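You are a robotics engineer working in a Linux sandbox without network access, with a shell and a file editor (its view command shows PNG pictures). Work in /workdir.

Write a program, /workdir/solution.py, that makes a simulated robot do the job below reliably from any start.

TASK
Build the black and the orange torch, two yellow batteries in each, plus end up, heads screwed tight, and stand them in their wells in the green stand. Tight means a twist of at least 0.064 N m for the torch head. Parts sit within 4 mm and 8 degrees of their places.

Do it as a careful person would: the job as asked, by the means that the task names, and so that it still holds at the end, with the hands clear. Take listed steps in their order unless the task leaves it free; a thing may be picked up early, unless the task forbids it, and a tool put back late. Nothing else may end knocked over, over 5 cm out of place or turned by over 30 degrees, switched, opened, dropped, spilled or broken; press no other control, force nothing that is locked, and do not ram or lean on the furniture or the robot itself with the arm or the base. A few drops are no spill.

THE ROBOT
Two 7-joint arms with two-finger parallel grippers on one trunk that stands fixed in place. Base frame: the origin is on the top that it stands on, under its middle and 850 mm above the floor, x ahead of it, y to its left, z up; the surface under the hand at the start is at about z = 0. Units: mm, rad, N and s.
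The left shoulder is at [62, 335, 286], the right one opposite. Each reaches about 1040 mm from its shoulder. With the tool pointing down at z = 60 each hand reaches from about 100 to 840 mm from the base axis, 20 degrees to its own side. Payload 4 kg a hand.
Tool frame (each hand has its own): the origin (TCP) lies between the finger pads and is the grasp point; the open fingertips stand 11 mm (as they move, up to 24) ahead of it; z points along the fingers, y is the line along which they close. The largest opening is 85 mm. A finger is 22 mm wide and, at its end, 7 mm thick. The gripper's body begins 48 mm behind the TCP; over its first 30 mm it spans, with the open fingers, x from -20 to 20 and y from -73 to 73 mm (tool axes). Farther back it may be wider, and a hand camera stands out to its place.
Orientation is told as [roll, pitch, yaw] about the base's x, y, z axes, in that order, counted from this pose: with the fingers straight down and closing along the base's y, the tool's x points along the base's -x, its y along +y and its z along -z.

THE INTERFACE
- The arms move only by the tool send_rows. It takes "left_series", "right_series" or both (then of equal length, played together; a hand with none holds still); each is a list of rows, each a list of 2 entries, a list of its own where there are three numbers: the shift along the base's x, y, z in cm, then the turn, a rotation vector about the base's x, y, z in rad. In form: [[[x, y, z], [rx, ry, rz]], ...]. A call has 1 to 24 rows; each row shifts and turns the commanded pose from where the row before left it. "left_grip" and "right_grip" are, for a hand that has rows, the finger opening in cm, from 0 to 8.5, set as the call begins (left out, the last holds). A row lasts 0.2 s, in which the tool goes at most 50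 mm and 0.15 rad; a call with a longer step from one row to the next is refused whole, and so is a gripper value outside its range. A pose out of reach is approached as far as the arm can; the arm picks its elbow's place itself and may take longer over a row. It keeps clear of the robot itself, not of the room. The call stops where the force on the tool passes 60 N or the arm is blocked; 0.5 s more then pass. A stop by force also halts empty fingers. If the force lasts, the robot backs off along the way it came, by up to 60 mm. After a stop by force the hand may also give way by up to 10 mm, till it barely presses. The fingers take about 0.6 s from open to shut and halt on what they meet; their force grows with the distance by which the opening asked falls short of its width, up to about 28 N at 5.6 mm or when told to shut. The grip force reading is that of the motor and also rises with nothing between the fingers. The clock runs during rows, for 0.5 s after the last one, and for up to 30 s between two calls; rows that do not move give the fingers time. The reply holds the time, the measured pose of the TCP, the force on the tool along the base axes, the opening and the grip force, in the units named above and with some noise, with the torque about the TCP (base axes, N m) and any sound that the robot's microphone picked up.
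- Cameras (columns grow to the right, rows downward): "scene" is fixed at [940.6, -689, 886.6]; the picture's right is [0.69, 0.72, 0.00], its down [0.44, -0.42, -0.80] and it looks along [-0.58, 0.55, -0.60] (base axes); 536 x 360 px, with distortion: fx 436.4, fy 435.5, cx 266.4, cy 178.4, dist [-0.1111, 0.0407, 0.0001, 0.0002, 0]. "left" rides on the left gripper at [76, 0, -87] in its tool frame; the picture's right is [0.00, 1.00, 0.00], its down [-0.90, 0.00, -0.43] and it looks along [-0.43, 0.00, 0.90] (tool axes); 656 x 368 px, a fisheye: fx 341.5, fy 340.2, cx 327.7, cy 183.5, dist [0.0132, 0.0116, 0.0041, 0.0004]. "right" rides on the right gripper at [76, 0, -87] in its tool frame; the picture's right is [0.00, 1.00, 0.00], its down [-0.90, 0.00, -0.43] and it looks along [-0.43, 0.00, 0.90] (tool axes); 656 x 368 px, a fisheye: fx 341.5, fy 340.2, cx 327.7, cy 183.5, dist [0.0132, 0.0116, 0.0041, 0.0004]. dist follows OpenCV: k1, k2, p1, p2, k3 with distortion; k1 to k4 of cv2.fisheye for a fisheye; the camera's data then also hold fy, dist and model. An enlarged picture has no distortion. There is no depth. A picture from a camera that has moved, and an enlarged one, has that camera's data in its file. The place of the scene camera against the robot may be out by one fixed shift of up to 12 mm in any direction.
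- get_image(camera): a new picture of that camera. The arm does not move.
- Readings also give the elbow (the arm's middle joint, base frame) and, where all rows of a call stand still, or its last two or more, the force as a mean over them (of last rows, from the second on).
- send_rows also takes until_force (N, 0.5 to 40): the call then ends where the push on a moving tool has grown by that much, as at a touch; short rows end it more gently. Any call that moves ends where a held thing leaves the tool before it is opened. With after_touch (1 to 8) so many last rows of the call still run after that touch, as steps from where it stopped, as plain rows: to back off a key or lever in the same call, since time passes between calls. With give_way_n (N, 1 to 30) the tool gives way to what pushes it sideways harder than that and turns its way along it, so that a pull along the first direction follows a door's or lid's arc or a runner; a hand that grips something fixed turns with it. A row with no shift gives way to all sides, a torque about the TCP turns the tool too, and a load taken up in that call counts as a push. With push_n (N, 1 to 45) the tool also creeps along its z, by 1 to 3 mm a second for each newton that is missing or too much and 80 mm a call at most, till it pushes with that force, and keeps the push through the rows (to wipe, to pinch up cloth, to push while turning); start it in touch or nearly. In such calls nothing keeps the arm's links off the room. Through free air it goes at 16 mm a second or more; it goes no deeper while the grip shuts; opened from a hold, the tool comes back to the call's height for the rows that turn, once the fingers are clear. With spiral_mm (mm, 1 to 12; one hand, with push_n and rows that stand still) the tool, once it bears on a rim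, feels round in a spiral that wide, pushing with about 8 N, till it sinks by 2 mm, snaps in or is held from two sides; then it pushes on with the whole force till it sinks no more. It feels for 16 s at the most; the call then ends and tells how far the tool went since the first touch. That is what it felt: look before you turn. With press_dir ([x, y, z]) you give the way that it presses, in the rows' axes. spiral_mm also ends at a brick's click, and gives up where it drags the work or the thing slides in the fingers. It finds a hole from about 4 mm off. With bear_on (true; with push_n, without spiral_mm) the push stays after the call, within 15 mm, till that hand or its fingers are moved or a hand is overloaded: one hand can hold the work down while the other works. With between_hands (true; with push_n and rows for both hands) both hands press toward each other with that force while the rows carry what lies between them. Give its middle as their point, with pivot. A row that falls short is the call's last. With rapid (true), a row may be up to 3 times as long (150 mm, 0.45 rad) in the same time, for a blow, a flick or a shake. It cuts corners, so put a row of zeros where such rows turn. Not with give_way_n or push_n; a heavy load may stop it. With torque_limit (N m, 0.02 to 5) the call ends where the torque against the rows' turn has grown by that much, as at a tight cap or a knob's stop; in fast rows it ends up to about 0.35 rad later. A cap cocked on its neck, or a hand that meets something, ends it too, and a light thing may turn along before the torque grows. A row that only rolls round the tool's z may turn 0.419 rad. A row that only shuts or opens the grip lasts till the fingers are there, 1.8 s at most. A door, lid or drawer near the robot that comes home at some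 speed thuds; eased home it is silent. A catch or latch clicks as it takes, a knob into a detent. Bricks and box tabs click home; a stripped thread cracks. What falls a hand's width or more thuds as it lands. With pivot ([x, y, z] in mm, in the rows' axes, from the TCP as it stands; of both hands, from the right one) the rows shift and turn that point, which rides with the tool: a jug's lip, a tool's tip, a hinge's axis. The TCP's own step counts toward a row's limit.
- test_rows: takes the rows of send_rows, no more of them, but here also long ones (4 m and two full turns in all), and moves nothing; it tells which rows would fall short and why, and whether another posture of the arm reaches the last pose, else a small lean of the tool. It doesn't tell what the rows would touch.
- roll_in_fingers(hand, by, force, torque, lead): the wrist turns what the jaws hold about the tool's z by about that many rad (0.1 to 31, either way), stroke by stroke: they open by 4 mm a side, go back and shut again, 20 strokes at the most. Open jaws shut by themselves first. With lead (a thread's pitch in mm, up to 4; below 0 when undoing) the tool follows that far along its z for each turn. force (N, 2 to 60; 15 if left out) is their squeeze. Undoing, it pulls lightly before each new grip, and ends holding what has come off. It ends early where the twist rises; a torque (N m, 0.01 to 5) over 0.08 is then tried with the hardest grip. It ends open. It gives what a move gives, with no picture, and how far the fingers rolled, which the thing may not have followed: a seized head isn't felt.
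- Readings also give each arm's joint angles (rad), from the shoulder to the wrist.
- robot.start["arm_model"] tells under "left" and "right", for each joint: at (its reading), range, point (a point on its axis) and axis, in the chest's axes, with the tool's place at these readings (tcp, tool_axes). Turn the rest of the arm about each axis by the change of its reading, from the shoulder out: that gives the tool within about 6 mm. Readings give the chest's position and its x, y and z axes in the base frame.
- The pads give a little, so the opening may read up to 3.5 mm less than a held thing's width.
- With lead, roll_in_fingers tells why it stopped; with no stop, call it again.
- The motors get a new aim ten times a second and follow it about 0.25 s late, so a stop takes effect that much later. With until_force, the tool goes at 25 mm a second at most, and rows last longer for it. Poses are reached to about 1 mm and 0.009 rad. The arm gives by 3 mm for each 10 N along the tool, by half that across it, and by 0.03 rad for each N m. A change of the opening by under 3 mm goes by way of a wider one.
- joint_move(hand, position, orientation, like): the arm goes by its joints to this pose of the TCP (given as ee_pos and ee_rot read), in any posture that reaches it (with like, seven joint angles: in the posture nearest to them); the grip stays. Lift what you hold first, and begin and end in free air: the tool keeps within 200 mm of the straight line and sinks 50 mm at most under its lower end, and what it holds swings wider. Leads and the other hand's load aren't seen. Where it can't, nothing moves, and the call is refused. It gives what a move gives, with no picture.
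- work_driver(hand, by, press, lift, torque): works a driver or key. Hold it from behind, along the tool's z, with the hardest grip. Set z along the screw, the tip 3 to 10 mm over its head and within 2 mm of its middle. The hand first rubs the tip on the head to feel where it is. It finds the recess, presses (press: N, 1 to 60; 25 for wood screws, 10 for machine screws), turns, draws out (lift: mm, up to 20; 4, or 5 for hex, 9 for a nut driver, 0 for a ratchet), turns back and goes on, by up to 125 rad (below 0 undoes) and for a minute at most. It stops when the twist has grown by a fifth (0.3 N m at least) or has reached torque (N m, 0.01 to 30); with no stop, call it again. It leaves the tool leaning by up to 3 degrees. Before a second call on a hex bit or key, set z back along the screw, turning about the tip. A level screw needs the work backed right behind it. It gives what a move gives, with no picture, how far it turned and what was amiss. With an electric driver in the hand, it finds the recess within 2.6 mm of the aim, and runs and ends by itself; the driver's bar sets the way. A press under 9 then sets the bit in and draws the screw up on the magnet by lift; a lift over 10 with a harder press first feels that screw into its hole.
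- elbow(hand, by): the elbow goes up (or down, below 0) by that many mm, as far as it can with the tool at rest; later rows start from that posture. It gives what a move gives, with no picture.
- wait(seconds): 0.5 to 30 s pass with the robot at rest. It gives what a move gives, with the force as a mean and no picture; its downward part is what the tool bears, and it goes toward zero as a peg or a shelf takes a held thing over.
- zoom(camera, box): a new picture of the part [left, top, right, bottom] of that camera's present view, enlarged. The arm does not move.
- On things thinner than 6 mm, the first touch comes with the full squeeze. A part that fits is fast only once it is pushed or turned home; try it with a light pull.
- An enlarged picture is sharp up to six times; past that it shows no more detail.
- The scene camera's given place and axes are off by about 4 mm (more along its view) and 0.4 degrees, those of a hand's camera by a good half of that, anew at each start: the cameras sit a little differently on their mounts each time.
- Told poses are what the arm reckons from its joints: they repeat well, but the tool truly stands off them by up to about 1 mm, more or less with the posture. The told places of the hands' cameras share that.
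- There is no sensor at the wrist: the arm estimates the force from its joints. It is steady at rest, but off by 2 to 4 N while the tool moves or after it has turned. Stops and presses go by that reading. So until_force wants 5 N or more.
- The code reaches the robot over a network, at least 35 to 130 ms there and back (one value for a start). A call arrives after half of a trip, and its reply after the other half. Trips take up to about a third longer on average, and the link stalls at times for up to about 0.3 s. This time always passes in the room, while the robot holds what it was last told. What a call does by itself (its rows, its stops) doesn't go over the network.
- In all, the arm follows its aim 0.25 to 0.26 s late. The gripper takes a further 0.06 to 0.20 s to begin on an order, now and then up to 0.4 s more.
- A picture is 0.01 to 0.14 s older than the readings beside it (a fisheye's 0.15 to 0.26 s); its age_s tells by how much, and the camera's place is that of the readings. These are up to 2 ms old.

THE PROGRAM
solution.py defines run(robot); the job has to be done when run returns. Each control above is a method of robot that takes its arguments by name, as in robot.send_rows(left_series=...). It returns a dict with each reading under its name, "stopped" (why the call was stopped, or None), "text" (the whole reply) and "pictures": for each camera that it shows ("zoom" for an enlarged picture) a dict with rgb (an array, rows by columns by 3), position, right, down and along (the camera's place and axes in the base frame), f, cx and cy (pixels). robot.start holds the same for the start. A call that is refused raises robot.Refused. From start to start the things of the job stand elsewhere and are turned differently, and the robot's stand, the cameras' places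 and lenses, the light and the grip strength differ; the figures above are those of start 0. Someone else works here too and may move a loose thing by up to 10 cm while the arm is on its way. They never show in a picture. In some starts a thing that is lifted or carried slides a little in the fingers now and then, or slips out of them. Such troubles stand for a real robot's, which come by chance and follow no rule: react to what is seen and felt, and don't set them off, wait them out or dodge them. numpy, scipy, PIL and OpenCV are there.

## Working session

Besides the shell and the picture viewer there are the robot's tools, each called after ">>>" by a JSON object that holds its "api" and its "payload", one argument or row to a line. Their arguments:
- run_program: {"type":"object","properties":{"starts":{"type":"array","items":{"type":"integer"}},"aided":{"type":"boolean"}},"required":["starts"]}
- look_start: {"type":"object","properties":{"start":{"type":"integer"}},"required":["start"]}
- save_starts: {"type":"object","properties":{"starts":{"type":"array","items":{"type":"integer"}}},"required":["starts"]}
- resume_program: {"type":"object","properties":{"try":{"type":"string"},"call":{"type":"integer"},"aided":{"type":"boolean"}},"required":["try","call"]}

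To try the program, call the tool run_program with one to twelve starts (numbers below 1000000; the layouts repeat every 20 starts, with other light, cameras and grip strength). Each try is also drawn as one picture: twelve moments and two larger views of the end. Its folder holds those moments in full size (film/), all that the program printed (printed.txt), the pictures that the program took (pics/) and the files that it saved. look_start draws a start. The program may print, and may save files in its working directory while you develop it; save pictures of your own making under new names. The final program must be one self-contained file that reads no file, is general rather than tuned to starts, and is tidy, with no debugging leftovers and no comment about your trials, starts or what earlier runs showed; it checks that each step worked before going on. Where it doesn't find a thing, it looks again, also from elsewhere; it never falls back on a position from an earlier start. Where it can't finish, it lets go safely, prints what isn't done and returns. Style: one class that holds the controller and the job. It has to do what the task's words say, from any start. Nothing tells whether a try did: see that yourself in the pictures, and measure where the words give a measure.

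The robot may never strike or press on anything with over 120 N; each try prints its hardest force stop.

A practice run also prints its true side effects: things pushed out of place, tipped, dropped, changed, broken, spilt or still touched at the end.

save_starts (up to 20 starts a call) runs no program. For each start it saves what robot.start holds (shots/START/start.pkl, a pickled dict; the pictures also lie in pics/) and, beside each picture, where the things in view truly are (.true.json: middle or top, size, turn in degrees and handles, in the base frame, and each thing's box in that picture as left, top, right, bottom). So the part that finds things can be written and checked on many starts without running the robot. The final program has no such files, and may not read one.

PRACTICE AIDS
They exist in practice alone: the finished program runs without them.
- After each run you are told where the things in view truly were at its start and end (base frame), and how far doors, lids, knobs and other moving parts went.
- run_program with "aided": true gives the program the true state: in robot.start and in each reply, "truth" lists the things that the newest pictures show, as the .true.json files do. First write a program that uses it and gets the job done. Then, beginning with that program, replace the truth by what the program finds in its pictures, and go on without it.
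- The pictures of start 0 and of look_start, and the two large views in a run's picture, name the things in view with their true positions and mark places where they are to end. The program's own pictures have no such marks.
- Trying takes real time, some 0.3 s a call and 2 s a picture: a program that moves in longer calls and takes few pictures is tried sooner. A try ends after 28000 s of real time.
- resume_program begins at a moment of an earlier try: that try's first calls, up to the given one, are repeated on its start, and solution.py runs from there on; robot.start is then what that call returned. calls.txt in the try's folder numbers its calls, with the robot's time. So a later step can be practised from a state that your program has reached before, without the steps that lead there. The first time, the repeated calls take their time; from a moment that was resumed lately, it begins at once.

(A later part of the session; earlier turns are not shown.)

```bash
cd /workdir && cat src/c_control.py
```

```text
class TorchBuilder:
    """The controller of both arms, and the job."""

    def __init__(self, robot):
        self.robot = robot
        self.state = robot.start
        self.held = dict.fromkeys(HANDS)        # the part in each hand
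        self.hold = dict.fromkeys(HANDS)        # and how it sits there, in the tool frame
        self.parked = set()
        self.parts = []
        self.boxes = MAST
        self.wells, self.tube, self.nest = {}, None, None
        self.shoulder, self.roll_sign, self.camera = {}, {}, {}
        for hand in HANDS:
            model = robot.start['arm_model'][hand]
            joints, tcp = np.array(model['point']), np.array(model['tcp'])
            self.shoulder[hand] = joints[0] * [1, 1, 0] + robot.start['chest position']
            self.links = norm(np.array([joints[3] - joints[1], joints[5] - joints[3], tcp - joints[5]]))
            self.roll_sign[hand] = np.sign(np.dot(model['axis'][6], tcp - joints[5]))
            view, tool = self.make_view('scene', robot.start['pictures'][hand]), self.axes(hand)
            self.camera[hand] = dict(view, eye=(view['eye'] - self.position(hand)) @ tool, axes=tool.T @ view['axes'])
        self.camera['scene'] = self.make_view('scene', robot.start['pictures']['scene'])

    # Readings

    def call(self, control, **arguments):
        try:
            reply = getattr(self.robot, control)(**arguments)
        except self.robot.Refused as refusal:
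            raise Trouble(f'{control} was refused: {refusal}') from None
        self.state = {**self.state, **reply}
        return reply

    def position(self, hand):
        return np.array(self.state[hand + '_ee_pos'], float)

    def axes(self, hand):
        return Rotation.from_euler('xyz', self.state[hand + '_ee_rot']).as_matrix() @ TOOL_DOWN

    def opening(self, hand):
        return self.state[hand + '_grip_width']

    def load(self, hand):
        """The part in the hand, where it now is."""
        return self.hold[hand].carried(self.position(hand), self.axes(hand))

    def holder(self, part):
        return next((hand for hand in HANDS if self.held[hand] is part), None)

    # Pictures

    def lens_at(self, hand, position, axes):
        """What the hand's camera would be at this pose of the tool, on which it rides."""
        mount = self.camera[hand]
        return dict(mount, tcp=position, tool=axes, opening=self.opening(hand), eye=position + axes @ mount['eye'],
                    axes=axes @ mount['axes'])

    def lens(self, camera):
        return self.lens_at(camera, self.position(camera), self.axes(camera)) if camera in HANDS else self.camera[camera]

    def make_view(self, camera, picture):
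        view = dict(picture, planes=colour_planes(picture['rgb']))
        if camera in HANDS:
            lens = self.lens(camera)
            return dict(view, **{name: lens[name] for name in ('tcp', 'tool', 'opening', 'eye', 'axes')})
        axes = Rotation.from_matrix(np.column_stack([picture[k] for k in ('right', 'down', 'along')])).as_matrix()
        return dict(view, eye=np.array(picture['position'], float), axes=axes)

    def picture(self, camera):
        return self.make_view(camera, self.call('get_image', camera=camera)['pictures'][camera])

    def close_up(self, camera, points, margin):
        """An enlarged picture of what lies within margin (mm) of the points."""
        lens, points = self.lens(camera), np.reshape(points, (-1, 3))
        size = np.array(lens['rgb'].shape[1::-1])
        pixels, spare = project(lens, points), margin * pixels_per_mm(lens, points)[:, None]
        low, high = np.clip([(pixels - spare).min(axis=0), (pixels + spare).max(axis=0)], 0, size)
        half = np.clip(max(high - low) / 2, size[0] / 12, size[1] / 2 - 1)
        middle = np.clip((low + high) / 2, half, size - half - 1)
        box = [int(v) for v in (*(middle - half), *(middle + half))]
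        return self.make_view(camera, self.call('zoom', camera=camera, box=box)['pictures']['zoom'])

    # Reach and clearance

    def posture(self, hand, position, along):
        """Elbow, wrist and forearm direction, elbow up, for TCP positions and tool directions."""
        upper, fore, tool = self.links
        wrist = position - tool * along
        span = wrist - self.shoulder[hand]
        length = norm(span)[..., None]
        ahead = (upper ** 2 - fore ** 2 + length ** 2) / (2 * length)
        rise = np.sqrt(np.maximum(upper ** 2 - ahead ** 2, 0))
        elbow = self.shoulder[hand] + ahead * unit(span) + rise * across(UP, unit(span))
        return elbow, wrist, unit(wrist - elbow)

    def roll(self, hand, position, axes):
        """The angle of the last joint at this pose; it is zero where the camera faces away from the arm."""
        along = axes[..., 2]
        return angle_about(along, self.posture(hand, position, along)[2], axes[..., 0])

    def present_roll(self, hand):
        roll = self.roll(hand, self.position(hand), self.axes(hand))
        joint = self.roll_sign[hand] * self.state[hand + '_joint angles'][6]
        return roll + 2 * np.pi * np.round((joint - roll) / (2 * np.pi))

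    def rolled(self, hand, position, along, roll):
        """The tool's axes for a direction and an angle of the last joint."""
        zero = across(self.posture(hand, position, along)[2], along)
        roll = np.asarray(roll)[..., None]
        return frame(along, np.cos(roll) * zero + np.sin(roll) * np.cross(along, zero))

    def reach_margin(self, hand, position, axes):
        """How far (roughly in mm) the poses are from the limits of the shoulder, the elbow and the wrist."""
        along = axes[..., 2]
        elbow, wrist, fore = self.posture(hand, position, along)
        span = wrist - self.shoulder[hand]
        length, bend = norm(span), angle(fore, along)
        twist = angle(np.cross(elbow - self.shoulder[hand], fore), np.cross(fore, along))
        return np.min([length - 252, self.links[0] + self.links[1] - 18 - length, 200 * (1.98 - bend),
                       200 * (bend - 0.3), 200 * (1.9 - twist), norm(span[..., :2]) - 110,
                       200 * (2.4 - np.abs(np.arctan2(span[..., 1], span[..., 0])))], axis=0)

    def in_reach(self, hand, position, axes, margin=4.0):
        return (self.reach_margin(hand, position, axes) > margin) & (np.abs(self.roll(hand, position, axes)) < ROLL_LIMIT)

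    def arm_spheres(self, hand, position, axes, opening, elbow=None):
        """Spheres (..., n, 4) that cover the hand and, as the last six, the forearm at these poses."""
        planned, wrist, _ = self.posture(hand, position, axes[..., 2])
        elbow = planned if elbow is None else elbow
        centres = wrist[..., None, :] + np.linspace(0.15, 1, 6)[:, None] * (elbow - wrist)[..., None, :]
        forearm = np.concatenate([centres, np.full(centres.shape[:-1] + (1,), 62.0)], axis=-1)
        return np.concatenate([placed(hand_spheres(opening), position, axes), forearm], axis=-2)

    def loose_spheres(self, ignore=()):
        return [part.spheres() for part in self.parts
                if part.top is not None and part not in ignore and not self.holder(part)]

    def clearance(self, hand, position, axes, opening, ignore=(), load=None, other_arm=False):
        """The least gap from the arm, and from a load (a part in the tool frame), to all else."""
        spheres = self.arm_spheres(hand, position, axes, opening)
        gap = box_gaps(spheres[..., :-6, :], MOUNTS)
        if load:
            spheres = np.concatenate([spheres, placed(load.spheres(), position, axes)], axis=-2)
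        gap = np.min([gap, box_gaps(spheres, self.boxes), (spheres[..., 2] - spheres[..., 3]).min(axis=-1)], axis=0)
        things = self.loose_spheres(ignore)
        if other_arm:
            other = OTHER[hand]
            arm = self.arm_spheres(other, self.position(other), self.axes(other), self.opening(other),
                                   np.array(self.state[other + '_elbow']))
            things.append(arm + [0, 0, 0, 15])
        return np.minimum(gap, sphere_gaps(spheres, np.concatenate(things))) if things else gap

    def room(self, hand, positions, axes, opening, ignore=(), load=None):
        """The clearance at each of the poses; -inf where one is out of reach."""
        gaps, able = np.full(len(positions), -np.inf), self.in_reach(hand, positions, axes)
        if able.any():
            gaps[able] = self.clearance(hand, positions[able], axes[able], opening, ignore, load)
        return gaps

    def strain(self, hand, positions, axes):
        """A cost for poses near the limits of the arm's reach."""
        return (3 * np.maximum(0, 1 - self.reach_margin(hand, positions, axes) / 40)
                + 2 * np.maximum(0, np.abs(self.roll(hand, positions, axes)) - 2.2))

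    def effort(self, hand, positions, axes):
        """A cost of getting to these poses, by which to choose between otherwise equal ones."""
        return (self.strain(hand, positions, axes) + norm(positions - self.position(hand)) / 600 + 1.0 * (hand in self.parked)
                + 0.2 * np.abs(self.roll(hand, positions, axes) - self.present_roll(hand)))

    # Moves

    def play(self, hand, positions, axes, **options):
        """Sends the rows that lead through these poses. Returns why the robot stopped, or None."""
        self.parked.discard(hand)
        positions = np.vstack([self.position(hand), positions])
        axes = np.concatenate([self.axes(hand)[None], axes])
        turns = Rotation.from_matrix(axes[1:] @ np.swapaxes(axes[:-1], 1, 2)).as_rotvec()
        rows = np.stack([np.diff(positions, axis=0) / 10, turns], axis=1).tolist()
        for first in range(0, len(rows), 24):
            stopped = self.call('send_rows', **{hand + '_series': rows[first:first + 24]}, **options)['stopped']
            self.check_hold(hand)
            if stopped:
                return stopped
        return None

    def line(self, hand, position, axes=None, step=30.0, **options):
        """Moves straight to a pose. Returns why the robot stopped, or None."""
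        start, begin = self.position(hand), self.axes(hand)
        rotation = np.zeros(3) if axes is None else Rotation.from_matrix(axes @ begin.T).as_rotvec()
        count = int(max(norm(position - start) / step, norm(rotation) / 0.12)) + 1
        shares = np.arange(1, count + 1)[:, None] / count
        return self.play(hand, start + shares * (position - start), turn(shares * rotation) @ begin, **options)

    def move(self, hand, position, axes=None, step=30.0):
        """Moves straight to a pose, which nothing should hinder."""
        stopped = self.line(hand, position, axes, step)
        if stopped:
            raise Trouble(f'the {hand} arm was stopped: {stopped}')

    def shift(self, hand, by, step=30.0):
        self.move(hand, self.position(hand) + by, step=step)

    def settle(self, hand, position, axes, along):
        """Moves straight to a pose and works off what is left of the error across a direction."""
        self.move(hand, position, axes)
        for _ in range(2):
            miss = aside(position - self.position(hand), along)
            if norm(miss) < 0.45 and angle(self.axes(hand)[:, 2], axes[:, 2]) < 0.007:
                break
            self.move(hand, self.position(hand) + 0.7 * miss, axes)

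    def grip(self, hand, opening):
        if abs(opening - self.opening(hand)) > 2:
            self.call('send_rows', **{hand + '_series': [STILL], hand + '_grip': min(opening, 85.0) / 10})

    def release(self, hand, extra=16.0):
        part, self.held[hand], self.hold[hand] = self.held[hand], None, None
        self.grip(hand, 2 * part.radius + extra)

    def check_hold(self, hand):
        """Raises if what the hand held has left it."""
        part = self.held[hand]
        if part and (self.opening(hand) < min(2 * part.radius, 33) - 7 or 'left the tool' in str(self.state['stopped'])):
            part.near = self.load(hand).middle
            if part.top is not None and norm(aside(part.near - part.middle, part.axis)) > 15:
                part.top = None
            self.held[hand] = self.hold[hand] = None
            self.call('wait', seconds=2)
            raise Trouble(f'the {part} slipped from the {hand} hand')

    def course(self, hand, corners, along, roll):
        """Poses close together along the corners; the tool turns on the way between the second and the last but one."""
        begin, first = self.axes(hand), self.present_roll(hand)
        legs = norm(np.diff(corners, axis=0))
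        tilt = unit(np.cross(begin[:, 2], along)) * angle(begin[:, 2], along)
        turning = abs(roll - first) + norm(tilt)
        middle = legs[1:-1] + 1e-6
        costs = np.concatenate([legs[:1], middle * max(1, 200 * turning / middle.sum()), legs[-1:]]) + 1e-6
        marks = np.concatenate([[0], np.cumsum(costs)])
        at = np.concatenate([np.linspace(a, b, int((b - a) / 18) + 2)[1:] for a, b in zip(marks, marks[1:])])
        positions = np.column_stack([np.interp(at, marks, corners[:, k]) for k in range(3)])
        shares = np.interp(at, marks[[1, -2]], [0, 1])
        return positions, self.rolled(hand, positions, turn(np.outer(shares, tilt)) @ begin[:, 2],
                                      first + shares * (roll - first))

    def route(self, hand, position, axes):
        """The shortest of some ways to a pose that is in reach and clear all along, or None."""
        start, roll = self.position(hand), self.roll(hand, position, axes)
        ways = []
        for lift in (0, 35, 70, 110, 160, 220, 290, 370):
            level = min(start[2], position[2]) + lift
            ends = [np.append(p[:2], max(p[2], level)) for p in (start, position)]
            height = max(ends[0][2], ends[1][2])
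            detours = [[]] + [[[x, y, height]] for x in (180, 270, 360)
                              for y in (start[1], position[1], (start[1] + position[1]) / 2, 0.0)]
            detours += [[[x, start[1], height], [x, position[1], height]] for x in (200, 290, 370)]
            ways += [np.array([start, ends[0], *detour, ends[1], position]) for detour in detours]
        ways.sort(key=lambda way: norm(np.diff(way, axis=0)).sum() + 40 * len(way))

        def gaps(*poses):
            return self.clearance(hand, *poses, self.opening(hand), load=self.hold[hand], other_arm=True)

        ends = np.array([start, position]), np.array([self.axes(hand), axes])
        end_gaps, end_margins = gaps(*ends), self.reach_margin(hand, *ends)
        narrow = None
        for way in ways:
            positions, turned = self.course(hand, way, axes[:, 2], roll)
            away = norm(positions[:, None] - ends[0])
            least_margin = np.minimum(0, (end_margins - 5 + 0.1 * away).min(axis=1))
            if np.any(self.reach_margin(hand, positions, turned) < least_margin):
                continue
            least_gap = (end_gaps - 1.5 + 0.12 * np.maximum(away - 60, 0)).min(axis=1)
            found = gaps(positions, turned)
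            if np.all(found >= np.minimum(25, least_gap)):
                return positions, turned
            if narrow is None and np.all(found >= np.minimum(12, least_gap)):
                narrow = positions, turned
        return narrow

    def follow(self, hand, positions, axes):
        """Plays a course of close poses in rows of a safe length."""
        positions = np.vstack([self.position(hand), positions])
        turns = Rotation.from_matrix(np.concatenate([self.axes(hand)[None], axes]))
        steps = np.maximum(norm(np.diff(positions, axis=0)) / (32 if self.held[hand] else 44),
                           (turns[1:] * turns[:-1].inv()).magnitude() / 0.135) + 1e-6
        marks = np.concatenate([[0], np.cumsum(steps)])
        count = int(marks[-1] + 1) + 1
        weights = np.minimum(1, (np.minimum(np.arange(count), np.arange(count)[::-1]) + 1) / 2)
        at = np.minimum(np.cumsum(weights) / weights.sum(), 1) * marks[-1]
        stopped = self.play(hand, np.column_stack([np.interp(at, marks, positions[:, k]) for k in range(3)]),
                            Slerp(marks, turns)(at).as_matrix())
        if stopped:
            raise Trouble(f'the {hand} arm was stopped: {stopped}')

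    def go(self, hand, positions, axes, costs=None):
        """Takes the hand by a clear way to a pose, or to the cheapest of several that it can get to."""
        positions, axes = np.reshape(positions, (-1, 3)), np.reshape(axes, (-1, 3, 3))
        costs = np.zeros(1) if costs is None else costs
        for index in np.argsort(costs)[:min(5, np.isfinite(costs).sum())]:
            for _ in range(3):
                way = self.route(hand, positions[index], axes[index])
                if way is None:
                    break
                self.follow(hand, *way)
                turned = Rotation.from_matrix(axes[index] @ self.axes(hand).T).magnitude()
                if norm(positions[index] - self.position(hand)) < 4 and turned < 0.03:
                    return index
        raise Trouble(f'no clear way for the {hand} arm')

    def park(self, hand):
        """Takes a hand out of the other's way, to its own side."""
        if hand not in self.parked:
            places = np.array([[x, SIDE[hand] * 580, z] for x in (280.0, 350.0) for z in (300.0, 360.0)])
            along = np.tile(-UP, (len(places), 1))
            axes = self.rolled(hand, places, along, np.full(len(places), np.clip(self.present_roll(hand), -2, 2)))
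            self.go(hand, places, axes, np.arange(len(places)))
            self.parked.add(hand)

    def vantage(self, point, directions, distance, hands=HANDS):
        """Takes a camera to look at a point from one of these directions. Returns its hand."""
        options = []
        for hand in (hand for hand in hands if not self.held[hand]):
            sights = [[-np.sin(off), 0, np.cos(off)] for off in (0.05, 0.25, 0.5)]
            axes = np.concatenate([frame(-direction, around(direction, 16)) @ frame(sight, [1, 0, 0]).T
                                   for direction in directions for sight in sights])
            eyes = point + distance * np.repeat(directions, 16 * len(sights), axis=0)
            positions = eyes - axes @ self.camera[hand]['eye']
            costs = self.effort(hand, positions, axes) + 2 * angle(axes[:, :, 2], -UP)
            best = np.argsort(np.where(self.in_reach(hand, positions, axes), costs, np.inf))[:150]
            positions, axes, costs = positions[best], axes[best], costs[best]
            costs[self.room(hand, positions, axes, self.opening(hand)) < 15] = np.inf
            options.append((costs.min(), hand, positions, axes, costs))
        _, hand, *poses = min(options, key=lambda option: option[0])
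        if not np.isfinite(poses[2]).any():
            raise Trouble('no hand can look from there')
        self.park(OTHER[hand])
        self.go(hand, *poses)
        return hand

    def hover(self, hand, position, axes, outline, top, axis):
        """Goes to the pose, or a little to one side of it, so that the camera shows most of an outline."""
        sideways = across(axes[:, 0] - axes[:, 2] * 0.7, UP)
        offsets = np.array([0.0, -25, 25, -50, 50, -75, -100])
        positions, all_axes = position + np.outer(offsets, sideways), np.tile(axes, (len(offsets), 1, 1))
        costs = np.abs(offsets) / 400
        for index, place in enumerate(positions):
            lens = self.lens_at(hand, place, axes)
            if self.hold[hand]:
                lens['cover'] = self.hold[hand].carried(place, axes).spheres()
            costs[index] -= 0.01 * len(contour_in(lens, outline, top, axis)[0])
            costs[index] += max(0, 0.4 - angle(lens['eye'] - top, axis)) * any(row[0] == 'side' for row in outline)
        gaps = self.room(hand, positions, all_axes, self.opening(hand), load=self.hold[hand])
        costs[(gaps < 12) & (offsets != 0)] = np.inf
        self.go(hand, positions, all_axes, costs)
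```

```bash
cd /workdir && cat src/d_find.py
```

```text
    # Finding things

    def find_stand(self):
        """Finds the green stand and from it the bench's furniture. The hands keep high and near the robot."""
        for x in (290.0, 220.0, 150.0):
            for hand in HANDS:
                self.move(hand, self.position(hand) * [0, 1, 1] + [x, 0, 0])
            for camera in ('right', 'left', 'scene'):
                wells = self.spot_wells(camera)
                if wells is not None:
                    return self.lay_out(*wells)
        raise Trouble('the green stand is not to be seen')

    def spot_wells(self, camera):
        """The middles of the orange and the black well, or None if this camera does not show them."""
        places, masks = colour_map(self.picture(camera), WELL_TOP)
        radius = 2 * np.hypot(*np.mgrid[-20:21, -20:21])
        ring, disc = (np.abs(radius - 23.5) < 4).astype(float), (radius < 40).astype(float)
        rings = (cv2.filter2D(masks['orange'].astype(float), -1, 2 * ring / ring.sum() - 2 * disc / disc.sum())
                 + cv2.filter2D(masks['green'].astype(float), -1, disc / disc.sum()))
        peak = np.unravel_index(np.argmax(rings), rings.shape)
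        directions = around(UP, 90)
        cells = np.array(peak)[::-1] + np.linspace(15, 60, 30)[:, None, None] * directions[:, 1::-1]
        toward = directions[np.argmax(np.convolve(np.tile(sample(masks['green'].astype(np.float32), cells).sum(axis=0), 3),
                                                  np.hanning(15), 'same')[90:180])]
        guesses = places[peak] + np.outer([0, WELL_SPACING], toward)
        view = self.close_up(camera, guesses, 50)
        orange, black = (fit_standing(view, OUTLINES[name], guess, UP, 20)
                         for name, guess in zip(('orange well', 'black well'), guesses))
        if min(orange.share, black.share) < 0.5 or abs(norm(black.top - orange.top) - WELL_SPACING) > 4:
            return None
        return orange.top, black.top

    def lay_out(self, orange, black):
        """Places the bench's furniture from its two wells."""
        origin, yaw = (orange + black) * [0.5, 0.5, 0], angle_about(UP, np.array([0.0, 1.0, 0.0]), black - orange)
        axes = turn(yaw * UP)
        boxes = FURNITURE + [0, 0, 0, 0, yaw, 0]
        boxes[:, :2] = origin[:2] + boxes[:, :2] @ axes[:2, :2].T
        self.boxes = np.vstack([MAST, boxes])
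        self.wells = {colour: Seat(colour + ' well', top, UP, WELL_DEPTH, True)
                      for colour, top in (('orange', orange), ('black', black))}
        self.tube = Seat('tube', origin + axes @ TUBE_MOUTH, axes @ unit(TUBE_AXIS), 122 - FINGER_REACH - 4, False)
        self.nest = origin + axes @ NEST

    def calibrate(self, hand, name, top, axis):
        """Works out how the hand's camera sits, from views all round an outline of known level.

        Returns the outline's fit and the views.
        """
        outline, views, tops = OUTLINES[name], [], []
        self.park(OTHER[hand])
        way = 1 if self.present_roll(hand) < 0 else -1
        for roll, height in ((-2.3, 120), (-1.9, 50), (-0.5, 50), (0.9, 50), (1.3, 120)):
            rises, rolls = (values.ravel() for values in np.meshgrid(np.arange(0.0, 100, 20), [0, -0.25, 0.25]))
            positions = top + np.outer(height + rises, axis)
            axes = self.rolled(hand, positions, 0 * positions - axis, way * roll + rolls)
            clear = self.room(hand, positions, axes, self.opening(hand)) > 12
            if clear.any():
                self.go(hand, positions, axes, np.where(clear, rises / 20 + 2 * np.abs(rolls), np.inf))
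                view = self.close_up(hand, top, 36)
                found = fit_standing(view, outline, top, axis, 16)
                if found.share > 0.4:
                    views.append(view)
                    tops.append(top := found.top)
        if len(views) < 3:
            raise Trouble(f'the {name} is not to be seen')

        def misses(x):
            seen = [(project(remounted(view, x[3:] * MOUNT_SPREAD), top + x[:3]) - project(view, found))
                    / (0.15 * pixels_per_mm(view, found)) for view, found in zip(views, tops)]
            return np.concatenate(seen + [x[3:], [x[:3] @ axis / 0.3]])

        x = least_squares(misses, np.zeros(9)).x
        views = [remounted(view, x[3:] * MOUNT_SPREAD) for view in views]
        found = fit(views, outline, top + x[:3], axis, np.vstack([20 * square_to(axis), 0.3 * axis]),
                    0.005 * square_to(axis), mount=True)
        self.camera[hand] = remounted(dict(self.camera[hand], tool=np.eye(3)), x[3:] * MOUNT_SPREAD + found.mount)
        return found, [remounted(view, found.mount) for view in views]

    def support(self, point):
        """The level of the bench, or of the furniture, under a point."""
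        under = beyond_boxes(point, self.boxes)[:2].max(axis=0) < 0
        level = self.boxes[under, 5].max(initial=0)
        return level if level > 20 else 0.0

    def lookouts(self, near):
        """Yields cameras in turn, each from another place: first those that show a point, then all over the bench."""
        yield from (hand for hand in HANDS if hand not in self.parked)
        middle = self.wells['black'].top * [0, 0.5, 0]
        spots = [middle + [x, y, 0] for x in (170, 450) for y in (-60, 220)]
        looks = [(spot, 0 if spot[0] < 300 else 2) for spot in spots] + [(spot, side) for side in (1, 3) for spot in spots]
        if near is not None:
            looks = [(near * [1, 1, 0], side) for side in (2, 0, 1, 3)] + looks
        for spot, side in looks:
            bearings = side * np.pi / 2 + np.array([0, -0.4, 0.4])
            directions = unit(np.column_stack([np.cos(bearings), np.sin(bearings), np.full(3, 1.7)]))
            try:
                yield self.vantage(spot, directions, 440)
            except Trouble:
                continue

    def search(self, wanted):
        """Looks from one place after another until the parts are found."""
        refused, near = [], wanted[0].near
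        for camera in self.lookouts(near):
            view = self.picture(camera)
            places, masks = colour_map(view, 25.0)
            for colour in sorted({part.colour for part in wanted}):
                missing = [part for part in wanted if part.colour == colour]
                if colour == 'black' and near is not None and inside(view, project(view, near * [1, 1, 0])):
                    self.recognise(camera, near * [1, 1, 0] + 45 * UP, missing, 110)
                tries = 0
                for spot in self.patches(places, masks[colour], near):
                    missing = [part for part in missing if part.top is None]
                    if not missing or tries == 8:
                        break
                    if not self.explained(view, spot, colour) and sum(norm(spot - other) < 20 for other in refused) < 2:
                        tries += 1
                        if not self.recognise(camera, spot, missing, 16):
                            refused.append(spot)
            wanted = [part for part in wanted if part.top is None]
            if not wanted:
                return
        raise Trouble('not to be found: ' + ', '.join(map(str, wanted)))

    @staticmethod
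    def patches(places, mask, near):
        """The middles of the patches in a mask, the likeliest first."""
        cover = cv2.GaussianBlur(mask.astype(np.float32), (0, 0), 3.0)
        rank = np.where(cover > 0.45, cv2.GaussianBlur(cover, (0, 0), 3.0), -np.inf)
        if near is not None:
            rank -= norm(places - near) / 1500
        for _ in range(150):
            peak = np.unravel_index(np.argmax(rank), rank.shape)
            if not np.isfinite(rank[peak]):
                return
            yield places[peak]
            rank[max(peak[0] - 13, 0):peak[0] + 14, max(peak[1] - 13, 0):peak[1] + 14] = -np.inf

    def explained(self, view, spot, colour):
        """Whether what shows at a spot is a known part, the furniture or the robot."""
        rises = np.arange(0.0, 430, 6)
        sight = spot + np.outer((rises + 4 - spot[2]) / (view['eye'][2] - spot[2]), view['eye'] - spot)
        boxes = self.boxes[self.boxes[:, 5] > (20 if colour == 'black' else 38)]
        known = [spheres + [0, 0, 0, 5] for spheres in self.loose_spheres()]
        return (np.any(beyond_boxes(sight, boxes).max(axis=0) < 3) or hidden(view, spot[None])[0]
                or bool(known) and behind(view['eye'], sight[0], np.concatenate(known)))

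    def recognise(self, camera, spot, candidates, span):
        """Looks closely at a spot and gives its place to the one of the candidate parts that is there, if any."""
        view = self.close_up(camera, spot, span + 0.7 * max(part.length for part in candidates) + 15)
        ray = (view['eye'] - spot) / (view['eye'] - spot)[2]
        kinds = {part.kind: part for part in candidates if part.top is None}.values()
        floors = sorted({0.0, 36.0 * (self.support(spot + 25 * ray) > 0 or span > 50)})
        results = []
        for axes in ([UP], [-UP], around(UP, 48)):
            for part in kinds:
                for floor in floors:
                    found = self.try_poses(view, part, spot, ray, floor, axes, span)
                    middle = found.top - found.axis * part.length / 2
                    others = [other for other in self.parts if other.top is not None and not self.holder(other)]
                    if (found.share > 0.62 and abs(self.support(middle) - floor) < 5
                            and all(norm(other.middle - middle) > 20 for other in others)):
                        results.append((found, part))
            if any(found.share > 0.8 and found.count > 80 for found, _ in results):
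                break
        if results:
            found, part = max(results, key=lambda result: result[0].score)
            part.top, part.axis, part.key, part.sunk = found.top, found.axis, None, 0.0
        return bool(results)

    @staticmethod
    def try_poses(view, part, spot, ray, floor, axes, span):
        """The best fit of a part that rests on a floor, along one of these axes, where the ray through spot meets it."""
        outline, lying, guesses = OUTLINES[str(part)], len(axes) > 1, []
        level = floor + (min(part.radius, 19.0) if part.kind == 'torch' else part.radius) if lying else floor + part.length / 2
        for axis in axes:
            smear = (axis - ray * axis[2]) * part.length / 2 + [1e-3, 0, 0]
            shifts = grid(unit(smear) * max(norm(smear), span), span * np.cross(UP, unit(smear)), step=2.2)
            guesses.append((spot + ray * (level - spot[2]) + axis * part.length / 2, axis, shifts))
        if lying and span > 50:
            guesses = guesses[::4]
        _, top, axis = match(view, outline, guesses, 2.2)
        if lying:
            return fit_lying(view, outline, top, axis, part.length, 5, 0.15)
        return fit_standing(view, outline, top, axis, 5)

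    def examine(self, hand, part):
        """Measures a part anew from close by; it is lost if it is not about where it was."""
        outline = part.outline
        view = self.close_up(hand, [part.top] if part.sunk else [part.top, part.foot], part.radius + 18)
        if part.lying:
            found = max((fit_lying(view, outline, top, axis, part.length, 14, 0.25)
                         for top, axis in ((part.top, part.axis), (part.foot, -part.axis))), key=lambda f: f.score)
        else:
            found = fit_standing(view, outline, part.top, part.axis, 16)
        if found.share < 0.45:
            part.near, part.top = part.middle, None
            raise Trouble(f'the {part} is not where it was')
        part.top, part.axis = found.top, found.axis if part.lying else part.axis
        if part.kind == 'barrel':
            part.key = None if part.lying else find_tab(view, part.top, part.axis)

    def sits(self, part, seat, depth):
        """Looks, from up to three sides, whether the part sits in a seat, that deep."""
        top = seat.top + (part.length - depth) * seat.axis
        part.top, part.axis, part.sunk = top, seat.axis, depth
        directions = unit(seat.axis + 0.4 * around(seat.axis, 12))
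        for _ in range(3):
            view = self.close_up(self.vantage(top, directions, 180), top, part.radius + 14)
            found = fit_standing(view, part.outline, top, seat.axis, 7)
            if found.share > 0.55 and norm(found.top - top) < 4.5:
                part.top = found.top
                return True
            directions = directions[angle(directions, view['eye'] - top) > 0.3]
        part.near, part.top = top, None
        return False

    def count_batteries(self, barrel):
        """Looks down the bore: the higher the topmost battery's bright cap, the more of the bore it fills."""
        hand = self.vantage(barrel.top, barrel.axis[None], 170)
        view = self.close_up(hand, barrel.top, 26)
        found = fit_standing(view, barrel.outline, barrel.top, barrel.axis, 8)
        if found.share < 0.4:
            raise Trouble(f'the {barrel} is not to be seen')
        barrel.top = found.top
        directions, radii = around(barrel.axis, 48), np.arange(0.25, 14, 0.5)
        white = np.median(sample(view['rgb'], project(view, (barrel.top - 14 * barrel.axis + 19.5 * directions)[None]))[..., 1:])
        bore = sample(view['rgb'], project(view, barrel.top + radii[:, None, None] * directions))[..., 1:].mean(axis=-1)
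        filled = np.average(np.mean(bore > 0.55 * white, axis=1), weights=radii)
        return int(filled > 0.27) + int(filled > 0.66)

    def gauge(self, hand):
        """Measures how the part now sits in the hand. Returns whether that could be seen."""
        part, pivot, closing = self.load(hand), self.position(hand), self.axes(hand)[:, 1]
        view = self.close_up(hand, [part.top, part.foot], part.radius + 12)
        outline, side = OUTLINES[str(part)], np.cross(closing, part.axis)
        turns = np.array([0.03 * closing, 0.003 * side])
        found = fit([view], outline, part.top, part.axis, np.array([side, 0.2 * closing, 4 * part.axis]), turns,
                    reaches=(3.0, 1.5, 0.8, 0.5))
        if found.share < 0.7:
            shifts = grid(9 * side, 20 * part.axis, step=1.0)
            guesses = [(pivot + rotation @ (part.top - pivot), rotation @ part.axis, shifts)
                       for rotation in turn(grid(0.45 * closing, step=2 / part.length))]
            _, top, axis = match(view, outline, guesses, 1.0)
            slid = fit([view], outline, top, axis, np.array([4 * side, 0.2 * closing, 4 * axis]), 2 * turns)
            found = slid if slid.share > found.share + 0.1 else found
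        if found.share < 0.4:
            return False
        key = find_tab(view, found.top, found.axis) if part.kind == 'barrel' else None
        part = replace(part, top=found.top, axis=found.axis, key=part.key if key is None else key)
        self.hold[hand] = part.gripped(pivot, self.axes(hand))
        return True
```

```bash
cd /workdir && cat src/e_job.py src/f_run.py
```

```text
    # Handling

    @staticmethod
    def grasp_poses(part, tilts):
        """Tool poses all round a part that grip it near its top, each with its tilt against the part's axis.

        With a tilt above zero the camera sees the part more from the side.
        """
        tilt, toward = np.repeat(tilts, 24)[:, None], np.tile(around(part.axis, 24), (len(tilts), 1))
        axes = frame(-part.axis * np.cos(tilt) - toward * np.sin(tilt), toward * np.cos(tilt) - part.axis * np.sin(tilt))
        tip = fingertip(2 * part.radius)
        positions = part.top - (FINGER_REACH - tip * np.cos(tilt) - 11 * np.abs(np.sin(tilt))) * part.axis
        floor = min(part.top[2], part.foot[2]) - part.radius * norm(part.axis[:2])
        lowest = positions[:, 2] + tip * axes[:, 2, 2] - 11 * np.abs(axes[:, 2, 0])
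        positions[:, 2] += np.maximum(floor + 2.5 - lowest, 0)
        fair = (axes[:, 2, 2] < -0.4) & (np.abs(axes[:, 2, 1]) < (0.1 if part.lying else 0.2))
        return positions[fair], axes[fair], tilt[fair, 0]

    def plan_grasp(self, part, seat, hands=HANDS, tilts=np.radians(np.arange(-90, 91, 15))):
        """The best grasp; if it may be, one with which the hand can take the part straight to the seat."""
        options = []
        for hand in hands:
            for by_top, end in ((True, part), (False, replace(part, top=part.foot, axis=-part.axis))):
                positions, axes, tilt = self.grasp_poses(end, tilts)
                costs = np.minimum(np.abs(tilt) * 4, 5) + 3 * ((-1.1 < tilt) & (tilt < -0.4))
                costs += self.effort(hand, positions, axes)
                for play in (20.0, 10.0):
                    opening = 2 * part.radius + play
                    gaps = [self.room(hand, positions + rise * part.way_out, axes, opening, [part])
                            for rise in (0, 15, max(70, part.sunk + 35))]
                    total = costs + (20 - play) / 5 + np.maximum(20 - np.minimum(gaps[1], gaps[2] - 10), 0) / 4
                    options += [(total[i], abs(tilt[i]), by_top, Grasp(hand, positions[i], axes[i], opening, by_top))
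                                for i in np.flatnonzero(np.min(gaps, axis=0) > 0.5)]
        axial = replace(part, top=np.zeros(3), axis=-UP, key=None)
        onward = {hand: self.seat_poses(OTHER[hand], axial, seat)[2].min() if seat else np.inf for hand in hands}
        least, best = np.inf, None
        for cost, tilt, by_top, grasp in sorted(options, key=lambda option: option[0]):
            if cost > least:
                break
            if not by_top:
                cost += 9 + min(onward[grasp.hand], 8) if tilt < 1.1 else np.inf
            elif seat:
                further = self.seat_poses(grasp.hand, part.gripped(grasp.position, grasp.axes), seat)[2].min()
                grasp.direct = bool(np.isfinite(further))
                cost += further if grasp.direct or tilt > 1.1 else 8
            if cost < least:
                least, best = cost, grasp
        if best is None:
            raise Trouble(f'no hand can grip the {part}')
        return best

    def seat_poses(self, hand, hold, seat):
        """Tool poses that bring the held part's foot to the mouth of a seat, and their costs (inf: it can't be)."""
        keys = around(seat.axis, 24) if seat.key is None or hold.key is None else seat.key[None]
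        positions, axes = hold.tool_poses(seat.top + hold.length * seat.axis, seat.axis, keys)
        opening = 2 * hold.radius + 16
        things = [part for part in self.parts if part.top is not None and norm(part.top - seat.top) < 10]
        gaps = [self.room(hand, positions - depth * seat.axis, axes, opening, things) for depth in (seat.depth - 14, -40)]
        costs = self.strain(hand, positions + 40 * seat.axis, axes) + np.maximum(30 - gaps[1], 0) / 10
        return positions, axes, np.where(np.min(gaps, axis=0) > 6, costs, np.inf)

    def approach(self, part, seat, **limits):
        """Sets the open fingers of a fitting hand about a part. Returns the hand."""
        if part.top is None:
            self.search([part])
        try:
            grasp = self.plan_grasp(part, seat, **limits)
        except Trouble:
            if not part.sunk:
                part.near, part.top = part.middle, None
            raise
        hand = grasp.hand
        self.park(OTHER[hand])
        self.grip(hand, grasp.opening)
        self.hover(hand, grasp.position + 70 * part.way_out, grasp.axes, part.outline, part.top, part.axis)
        self.examine(hand, part)
        grasp = self.plan_grasp(part, seat, hands=[hand], **limits)
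        above = grasp.position + (2 * part.radius + 8 if part.lying else FINGER_REACH + 9) * part.way_out
        self.grip(hand, grasp.opening)
        self.go(hand, above, grasp.axes)
        self.settle(hand, above, grasp.axes, part.way_out)
        for _ in range(2):
            if not self.line(hand, grasp.position, grasp.axes, step=4, until_force=7):
                return hand
        if norm(self.position(hand) - grasp.position) > 3:
            self.move(hand, above + 20 * part.way_out)
            raise Trouble(f'the {hand} hand met something beside the {part}')
        return hand

    def take(self, hand, part, pose):
        """Shuts the fingers on a part at this pose. Returns whether they hold it."""
        self.grip(hand, 0)
        if not -6 < self.opening(hand) - 2 * part.radius < 3:
            self.grip(hand, 2 * part.radius + 20)
            return False
        hold = pose.gripped(self.position(hand), self.axes(hand))
        self.held[hand], self.hold[hand] = part, replace(hold, top=hold.top * [1, 0, 1], axis=unit(hold.axis * [1, 0, 1]))
        return True

    def pick(self, part, seat):
        hand = self.approach(part, seat)
        held = self.take(hand, part, part)
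        self.shift(hand, (part.sunk + 35) * part.way_out, step=12)
        if not held:
            raise Trouble(f'the {hand} hand missed the {part}')

    def meeting(self, giver):
        """Poses of both hands at which the part that one holds by its foot can pass to the other."""
        taker, hold = OTHER[giver], self.hold[giver]
        tops = np.array([[x, y, z] for x in (260.0, 320, 380) for y in (-70, 0, 70) for z in (190, 260, 330)])
        directions = unit([[x, SIDE[taker], z] for x in (-0.6, -0.3, 0, 0.3, 0.6) for z in (-0.5, 0, 0.5)])
        poses = [(*hold.tool_poses(top, axis, around(axis, 12)), np.tile(top, (12, 1)), np.tile(axis, (12, 1)))
                 for top in tops for axis in directions]
        positions, axes, tops, directions = (np.concatenate(column * 2) for column in zip(*poses))
        taking = frame(-directions, axes[:, :, 1] * np.repeat([1, -1], len(axes) // 2)[:, None])
        stops = [(giver, positions, axes), (giver, positions - 80 * axes[:, :, 2], axes), (taker, tops, taking),
                 (taker, tops + 90 * directions, taking)]
        ease = np.min([np.minimum(self.reach_margin(*stop), 100 * (ROLL_LIMIT - np.abs(self.roll(*stop))))
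                       for stop in stops], axis=0)
        best = np.argsort(tops[:, 2] / 30 - np.minimum(ease, 35))[:200]
        gaps = np.min([self.room(hand, p[best], a[best], 65) for hand, p, a in stops], axis=0)
        if gaps.max() < 15:
            raise Trouble('the hands cannot meet')
        index = best[np.argmax(gaps >= min(30, gaps.max()))]
        return positions[index], axes[index], taking[index]

    def hand_over(self, giver):
        """Passes a part that is held by its foot to the other hand, which takes it by its top."""
        taker, part = OTHER[giver], self.held[giver]
        position, axes, taking = self.meeting(giver)
        self.park(taker)
        self.go(giver, position, axes)
        self.grip(taker, 2 * part.radius + 22)
        pose = self.load(giver)
        self.go(taker, pose.top + 170 * pose.axis, taking)
        try:
            self.move(taker, pose.top + 65 * pose.axis, taking)
            self.check_hold(giver)
            view = self.close_up(taker, pose.top, pose.radius + 22)
            plane = square_to(pose.axis)
            top = match(view, pose.outline, [(pose.top, pose.axis, grid(*(16 * plane), step=1.2))], 1.2)[1]
            found = fit([view], pose.outline, top, pose.axis, np.vstack([20 * plane, 3 * pose.axis]), 0.06 * plane,
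                        reaches=(2.5, 1.5, 0.8, 0.5))
            if found.share < 0.45:
                raise Trouble(f'the {part} does not show in the {giver} hand')
            pose = replace(pose, top=found.top, axis=found.axis)
            taking = frame(-pose.axis, taking[:, 0])
            goal = pose.top - (FINGER_REACH - fingertip(2 * part.radius)) * pose.axis
            self.settle(taker, goal + 32 * pose.axis, taking, pose.axis)
            self.line(taker, goal, taking, step=4, until_force=7)
            self.check_hold(giver)
            if norm(self.position(taker) - goal) > 4 or not self.take(taker, part, pose):
                raise Trouble(f'the {taker} hand missed the {part}')
        except Trouble:
            self.shift(taker, -110 * self.axes(taker)[:, 2])
            raise
        self.release(giver, 22)
        self.shift(giver, -80 * self.axes(giver)[:, 2])
        self.park(giver)

    def depth(self, hand, seat):
        """How deep the foot of the held part is in a seat."""
        return (seat.top - self.load(hand).foot) @ seat.axis

    def lower(self, hand, seat, depth):
        """Lowers the held part gently along a seat's axis, until it is that deep or bears. Returns how deep it is."""
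        for _ in range(3):
            before = self.depth(hand, seat)
            if not self.line(hand, self.position(hand) - (depth - before) * seat.axis, step=2, until_force=5):
                break
            if self.depth(hand, seat) < before + 1.5 or self.depth(hand, seat) > seat.depth - 2:
                break
        return self.depth(hand, seat)

    def feel_in(self, hand, seat):
        """Feels round on the rim of a seat, pushing lightly, until the held part sinks in."""
        self.call('send_rows', **{hand + '_series': [STILL] * 3}, push_n=4, spiral_mm=4, press_dir=(-seat.axis).tolist())
        self.check_hold(hand)

    def align(self, hand, seat, height):
        """Sets the held part in line with a seat, its foot that high over the mouth."""
        hold = self.hold[hand]
        axes = swing(self.load(hand).axis, seat.axis) @ self.axes(hand)
        if seat.key is not None:
            axes = turn(seat.axis * angle_about(seat.axis, axes @ hold.key, seat.key)) @ axes
        mouth = seat.top - axes @ hold.foot
        self.go(hand, mouth + 28 * seat.axis, axes)
        self.settle(hand, mouth + height * seat.axis, axes, seat.axis)

    def insert(self, hand, seat):
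        """Puts the held part into a seat and lets it go."""
        part = self.held[hand]
        self.park(OTHER[hand])
        positions, axes, costs = self.seat_poses(hand, self.hold[hand], seat)
        best = np.argmin(costs + self.effort(hand, positions, axes))
        self.hover(hand, positions[best] + 38 * seat.axis, axes[best], OUTLINES[seat.outline], seat.top, seat.axis)
        if not self.gauge(hand) or (seat.key is not None and self.hold[hand].key is None):
            raise Trouble(f'it does not show how the {part} sits in the hand')
        view = dict(self.close_up(hand, seat.top, 36), cover=self.load(hand).spheres())
        found = fit_standing(view, OUTLINES[seat.outline], seat.top, seat.axis, 7)
        if found.share < 0.4:
            raise Trouble(f'the {seat.outline} is not to be seen')
        seat.top = found.top
        self.align(hand, seat, 6)
        goal = seat.depth + 1.5 * seat.firm
        depth = self.lower(hand, seat, goal)
        if depth < min(seat.depth - 1, 20):
            self.feel_in(hand, seat)
            depth = self.depth(hand, seat)
            if 3 < depth < seat.depth - 2:
                depth = self.lower(hand, seat, goal)
        if depth < seat.depth - (2.8 if seat.firm else 8):
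            self.shift(hand, (depth + 30) * seat.axis, step=12)
            raise Trouble(f'the {part} did not go into the {seat.outline}')
        self.release(hand)
        self.shift(hand, 45 * seat.axis, step=20)

    def set_down(self, hand, seat=None):
        """Stands the held part on a free spot of the bench from which a hand can take it straight to the seat."""
        part = self.held[hand]
        spots = grid([240, 0, 0], [0, 330, 0], step=30) + [330, 30, 0]
        probes = np.concatenate([spots, np.zeros((len(spots), 1))], axis=1)[:, None]
        free = np.minimum(box_gaps(probes, np.vstack([self.boxes, MOUNTS])), sphere_gaps(probes, np.concatenate(self.loose_spheres())))
        away = norm(aside(spots - self.position(hand), UP))
        if seat:
            away += norm(aside(spots - seat.top, UP))
        for index in np.argsort(away / 8 - np.minimum(free, 75))[:80]:
            place = Seat(None, spots[index], UP, 0.0, True)
            positions, axes, costs = self.seat_poses(hand, self.hold[hand], place)
            standing = Part(part.colour, part.kind, place.top + part.length * UP)
            try:
                if free[index] > 40 and np.isfinite(costs).any() and (not seat or self.plan_grasp(standing, seat).direct):
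                    break
            except Trouble:
                continue
        else:
            raise Trouble(f'there is no room to set the {part} down')
        self.park(OTHER[hand])
        self.go(hand, positions + 38 * UP, axes, costs + self.effort(hand, positions, axes))
        self.align(hand, place, 8 if self.gauge(hand) else 26)
        self.lower(hand, place, 4)
        standing = self.load(hand)
        part.top, part.axis, part.key, part.sunk = standing.foot * [1, 1, 0] + part.length * UP, UP, standing.key, 0.0
        self.release(hand, 20)
        self.shift(hand, 45 * UP, step=20)

    def bring(self, part, seat, seated):
        """Takes a part to a seat, turning it over or regripping it as needed, until seated() sees it there."""
        tries, in_doubt = 0, False
        for _ in range(14):
            hand = self.holder(part)
            try:
                if hand is None and in_doubt:
                    in_doubt = False
                    if seated():
                        return
                elif hand is None:
                    tries = 0
                    self.pick(part, seat)
                elif norm(self.hold[hand].foot) < norm(self.hold[hand].top):
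                    self.hand_over(hand)
                elif tries < 2 and np.isfinite(self.seat_poses(hand, self.hold[hand], seat)[2]).any():
                    tries, in_doubt = tries + 1, True
                    self.insert(hand, seat)
                else:
                    in_doubt = False
                    self.set_down(hand, seat)
            except Trouble as trouble:
                print(trouble)
        raise Trouble(f'the {part} could not be put into the {seat.outline}')

    # The job

    def survey(self):
        """Finds the furniture and the parts, and works out how the cameras sit."""
        self.find_stand()
        loose = [Part('yellow', 'battery') for _ in range(4)] + [Part('orange', 'barrel'), Part('orange', 'head')]
        barrel = Part('black', 'barrel', self.tube.top + (122 - TUBE_DEPTH) * self.tube.axis, self.tube.axis, sunk=TUBE_DEPTH)
        self.parts = loose + [barrel, Part('black', 'head', self.nest, -UP)]
        self.search(loose)
        self.wells['orange'].top = self.calibrate('right', 'orange well', self.wells['orange'].top, UP)[0].top
        found, views = self.calibrate('left', 'black rim', barrel.top, barrel.axis)
        barrel.top, barrel.axis = found.top, found.axis
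        tabs = [tab for tab in (find_tab(view, found.top, found.axis) for view in views) if tab is not None]
        if not tabs:
            raise Trouble("the black barrel's switch is not to be seen")
        self.tube.top, self.tube.axis = found.top - (122 - TUBE_DEPTH) * found.axis, found.axis
        self.tube.key = across(np.median(tabs, axis=0), found.axis)

    def part(self, colour, kind):
        return next(part for part in self.parts if (part.colour, part.kind) == (colour, kind))

    def mount_barrel(self, colour):
        barrel = self.part(colour, 'barrel')
        if not barrel.sunk:
            self.bring(barrel, self.tube, lambda: self.sits(barrel, self.tube, TUBE_DEPTH))

    def load_batteries(self, colour):
        barrel = self.part(colour, 'barrel')
        for count in (1, 2):
            batteries = [part for part in self.parts if part.kind == 'battery']
            battery = min(batteries, key=lambda part: np.inf if part.top is None else norm(part.top - barrel.top))

            def loaded():
                if self.count_batteries(barrel) == count:
                    return True
                battery.near, battery.top = barrel.top if battery.top is not None else battery.near, None
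                return False

            self.bring(battery, Seat(colour + ' rim', barrel.top, barrel.axis, 50 - FINGER_REACH - 3, False), loaded)
            self.parts.remove(battery)

    def fit_head(self, colour):
        barrel, head = self.part(colour, 'barrel'), self.part(colour, 'head')
        rim = Seat(colour + ' rim', barrel.top, barrel.axis, 7.4, True)
        self.bring(head, rim, lambda: self.sits(head, rim, rim.depth))
        self.parts.remove(barrel)
        self.screw(head, rim)
        head.kind, head.top, head.sunk = 'torch', aside(head.top - rim.top, rim.axis) + rim.top + 20 * rim.axis, TUBE_DEPTH

    def screw(self, head, rim):
        """Turns the head until the twist rises after the thread's full turn, and tries that twist once more."""
        hand = self.approach(head, None, tilts=np.zeros(1))
        turned = 0.0
        for _ in range(6):
            reply = self.call('roll_in_fingers', hand=hand, by=7.5, force=20, torque=TWIST, lead=2.6)
            rolled, rose = reply['fingers rolled'], 'twist' in str(reply['stopped'])
            turned += rolled
            if rose and turned > 4 and rolled < 0.3:
                self.shift(hand, 45 * head.axis, step=20)
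                return
            if rose and turned <= 4:
                self.call('roll_in_fingers', hand=hand, by=-turned - 1, force=20, lead=-2.6)
                turned = 0.0
            if turned == 0 or not rose:
                self.grip(hand, 0)
                self.feel_in(hand, rim)
        self.grip(hand, 2 * head.radius + 20)
        self.shift(hand, 45 * head.axis, step=20)
        raise Trouble(f'the {head} does not screw tight')

    def stand(self, colour):
        torch, well = self.part(colour, 'torch'), self.wells[colour]
        self.bring(torch, well, lambda: self.sits(torch, well, well.depth))

    def withdraw(self):
        """Sets down what a hand still holds, and takes both hands clear."""
        for hand in HANDS:
            try:
                if self.held[hand]:
                    self.set_down(hand)
            except Trouble as trouble:
                print(trouble)
        for hand in HANDS:
            try:
                self.park(hand)
            except Trouble as trouble:
                print(trouble)

    def work(self):
        steps = [('find the parts', self.survey, ())]
        for colour in ('black', 'orange'):
            steps += [(f'put the {colour} barrel in the tube', self.mount_barrel, (colour,)),
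                      (f'load the {colour} barrel', self.load_batteries, (colour,)),
                      (f'screw on the {colour} head', self.fit_head, (colour,)),
                      (f'stand the {colour} torch in its well', self.stand, (colour,))]
        try:
            while steps:
                steps[0][1](*steps[0][2])
                steps.pop(0)
            print('Both torches are built and stand in their wells.')
        except Trouble as trouble:
            print(f'Stopped: {trouble}. Not done: ' + '; '.join(step[0] for step in steps) + '.')
        self.withdraw()


def run(robot):
    TorchBuilder(robot).work()
```

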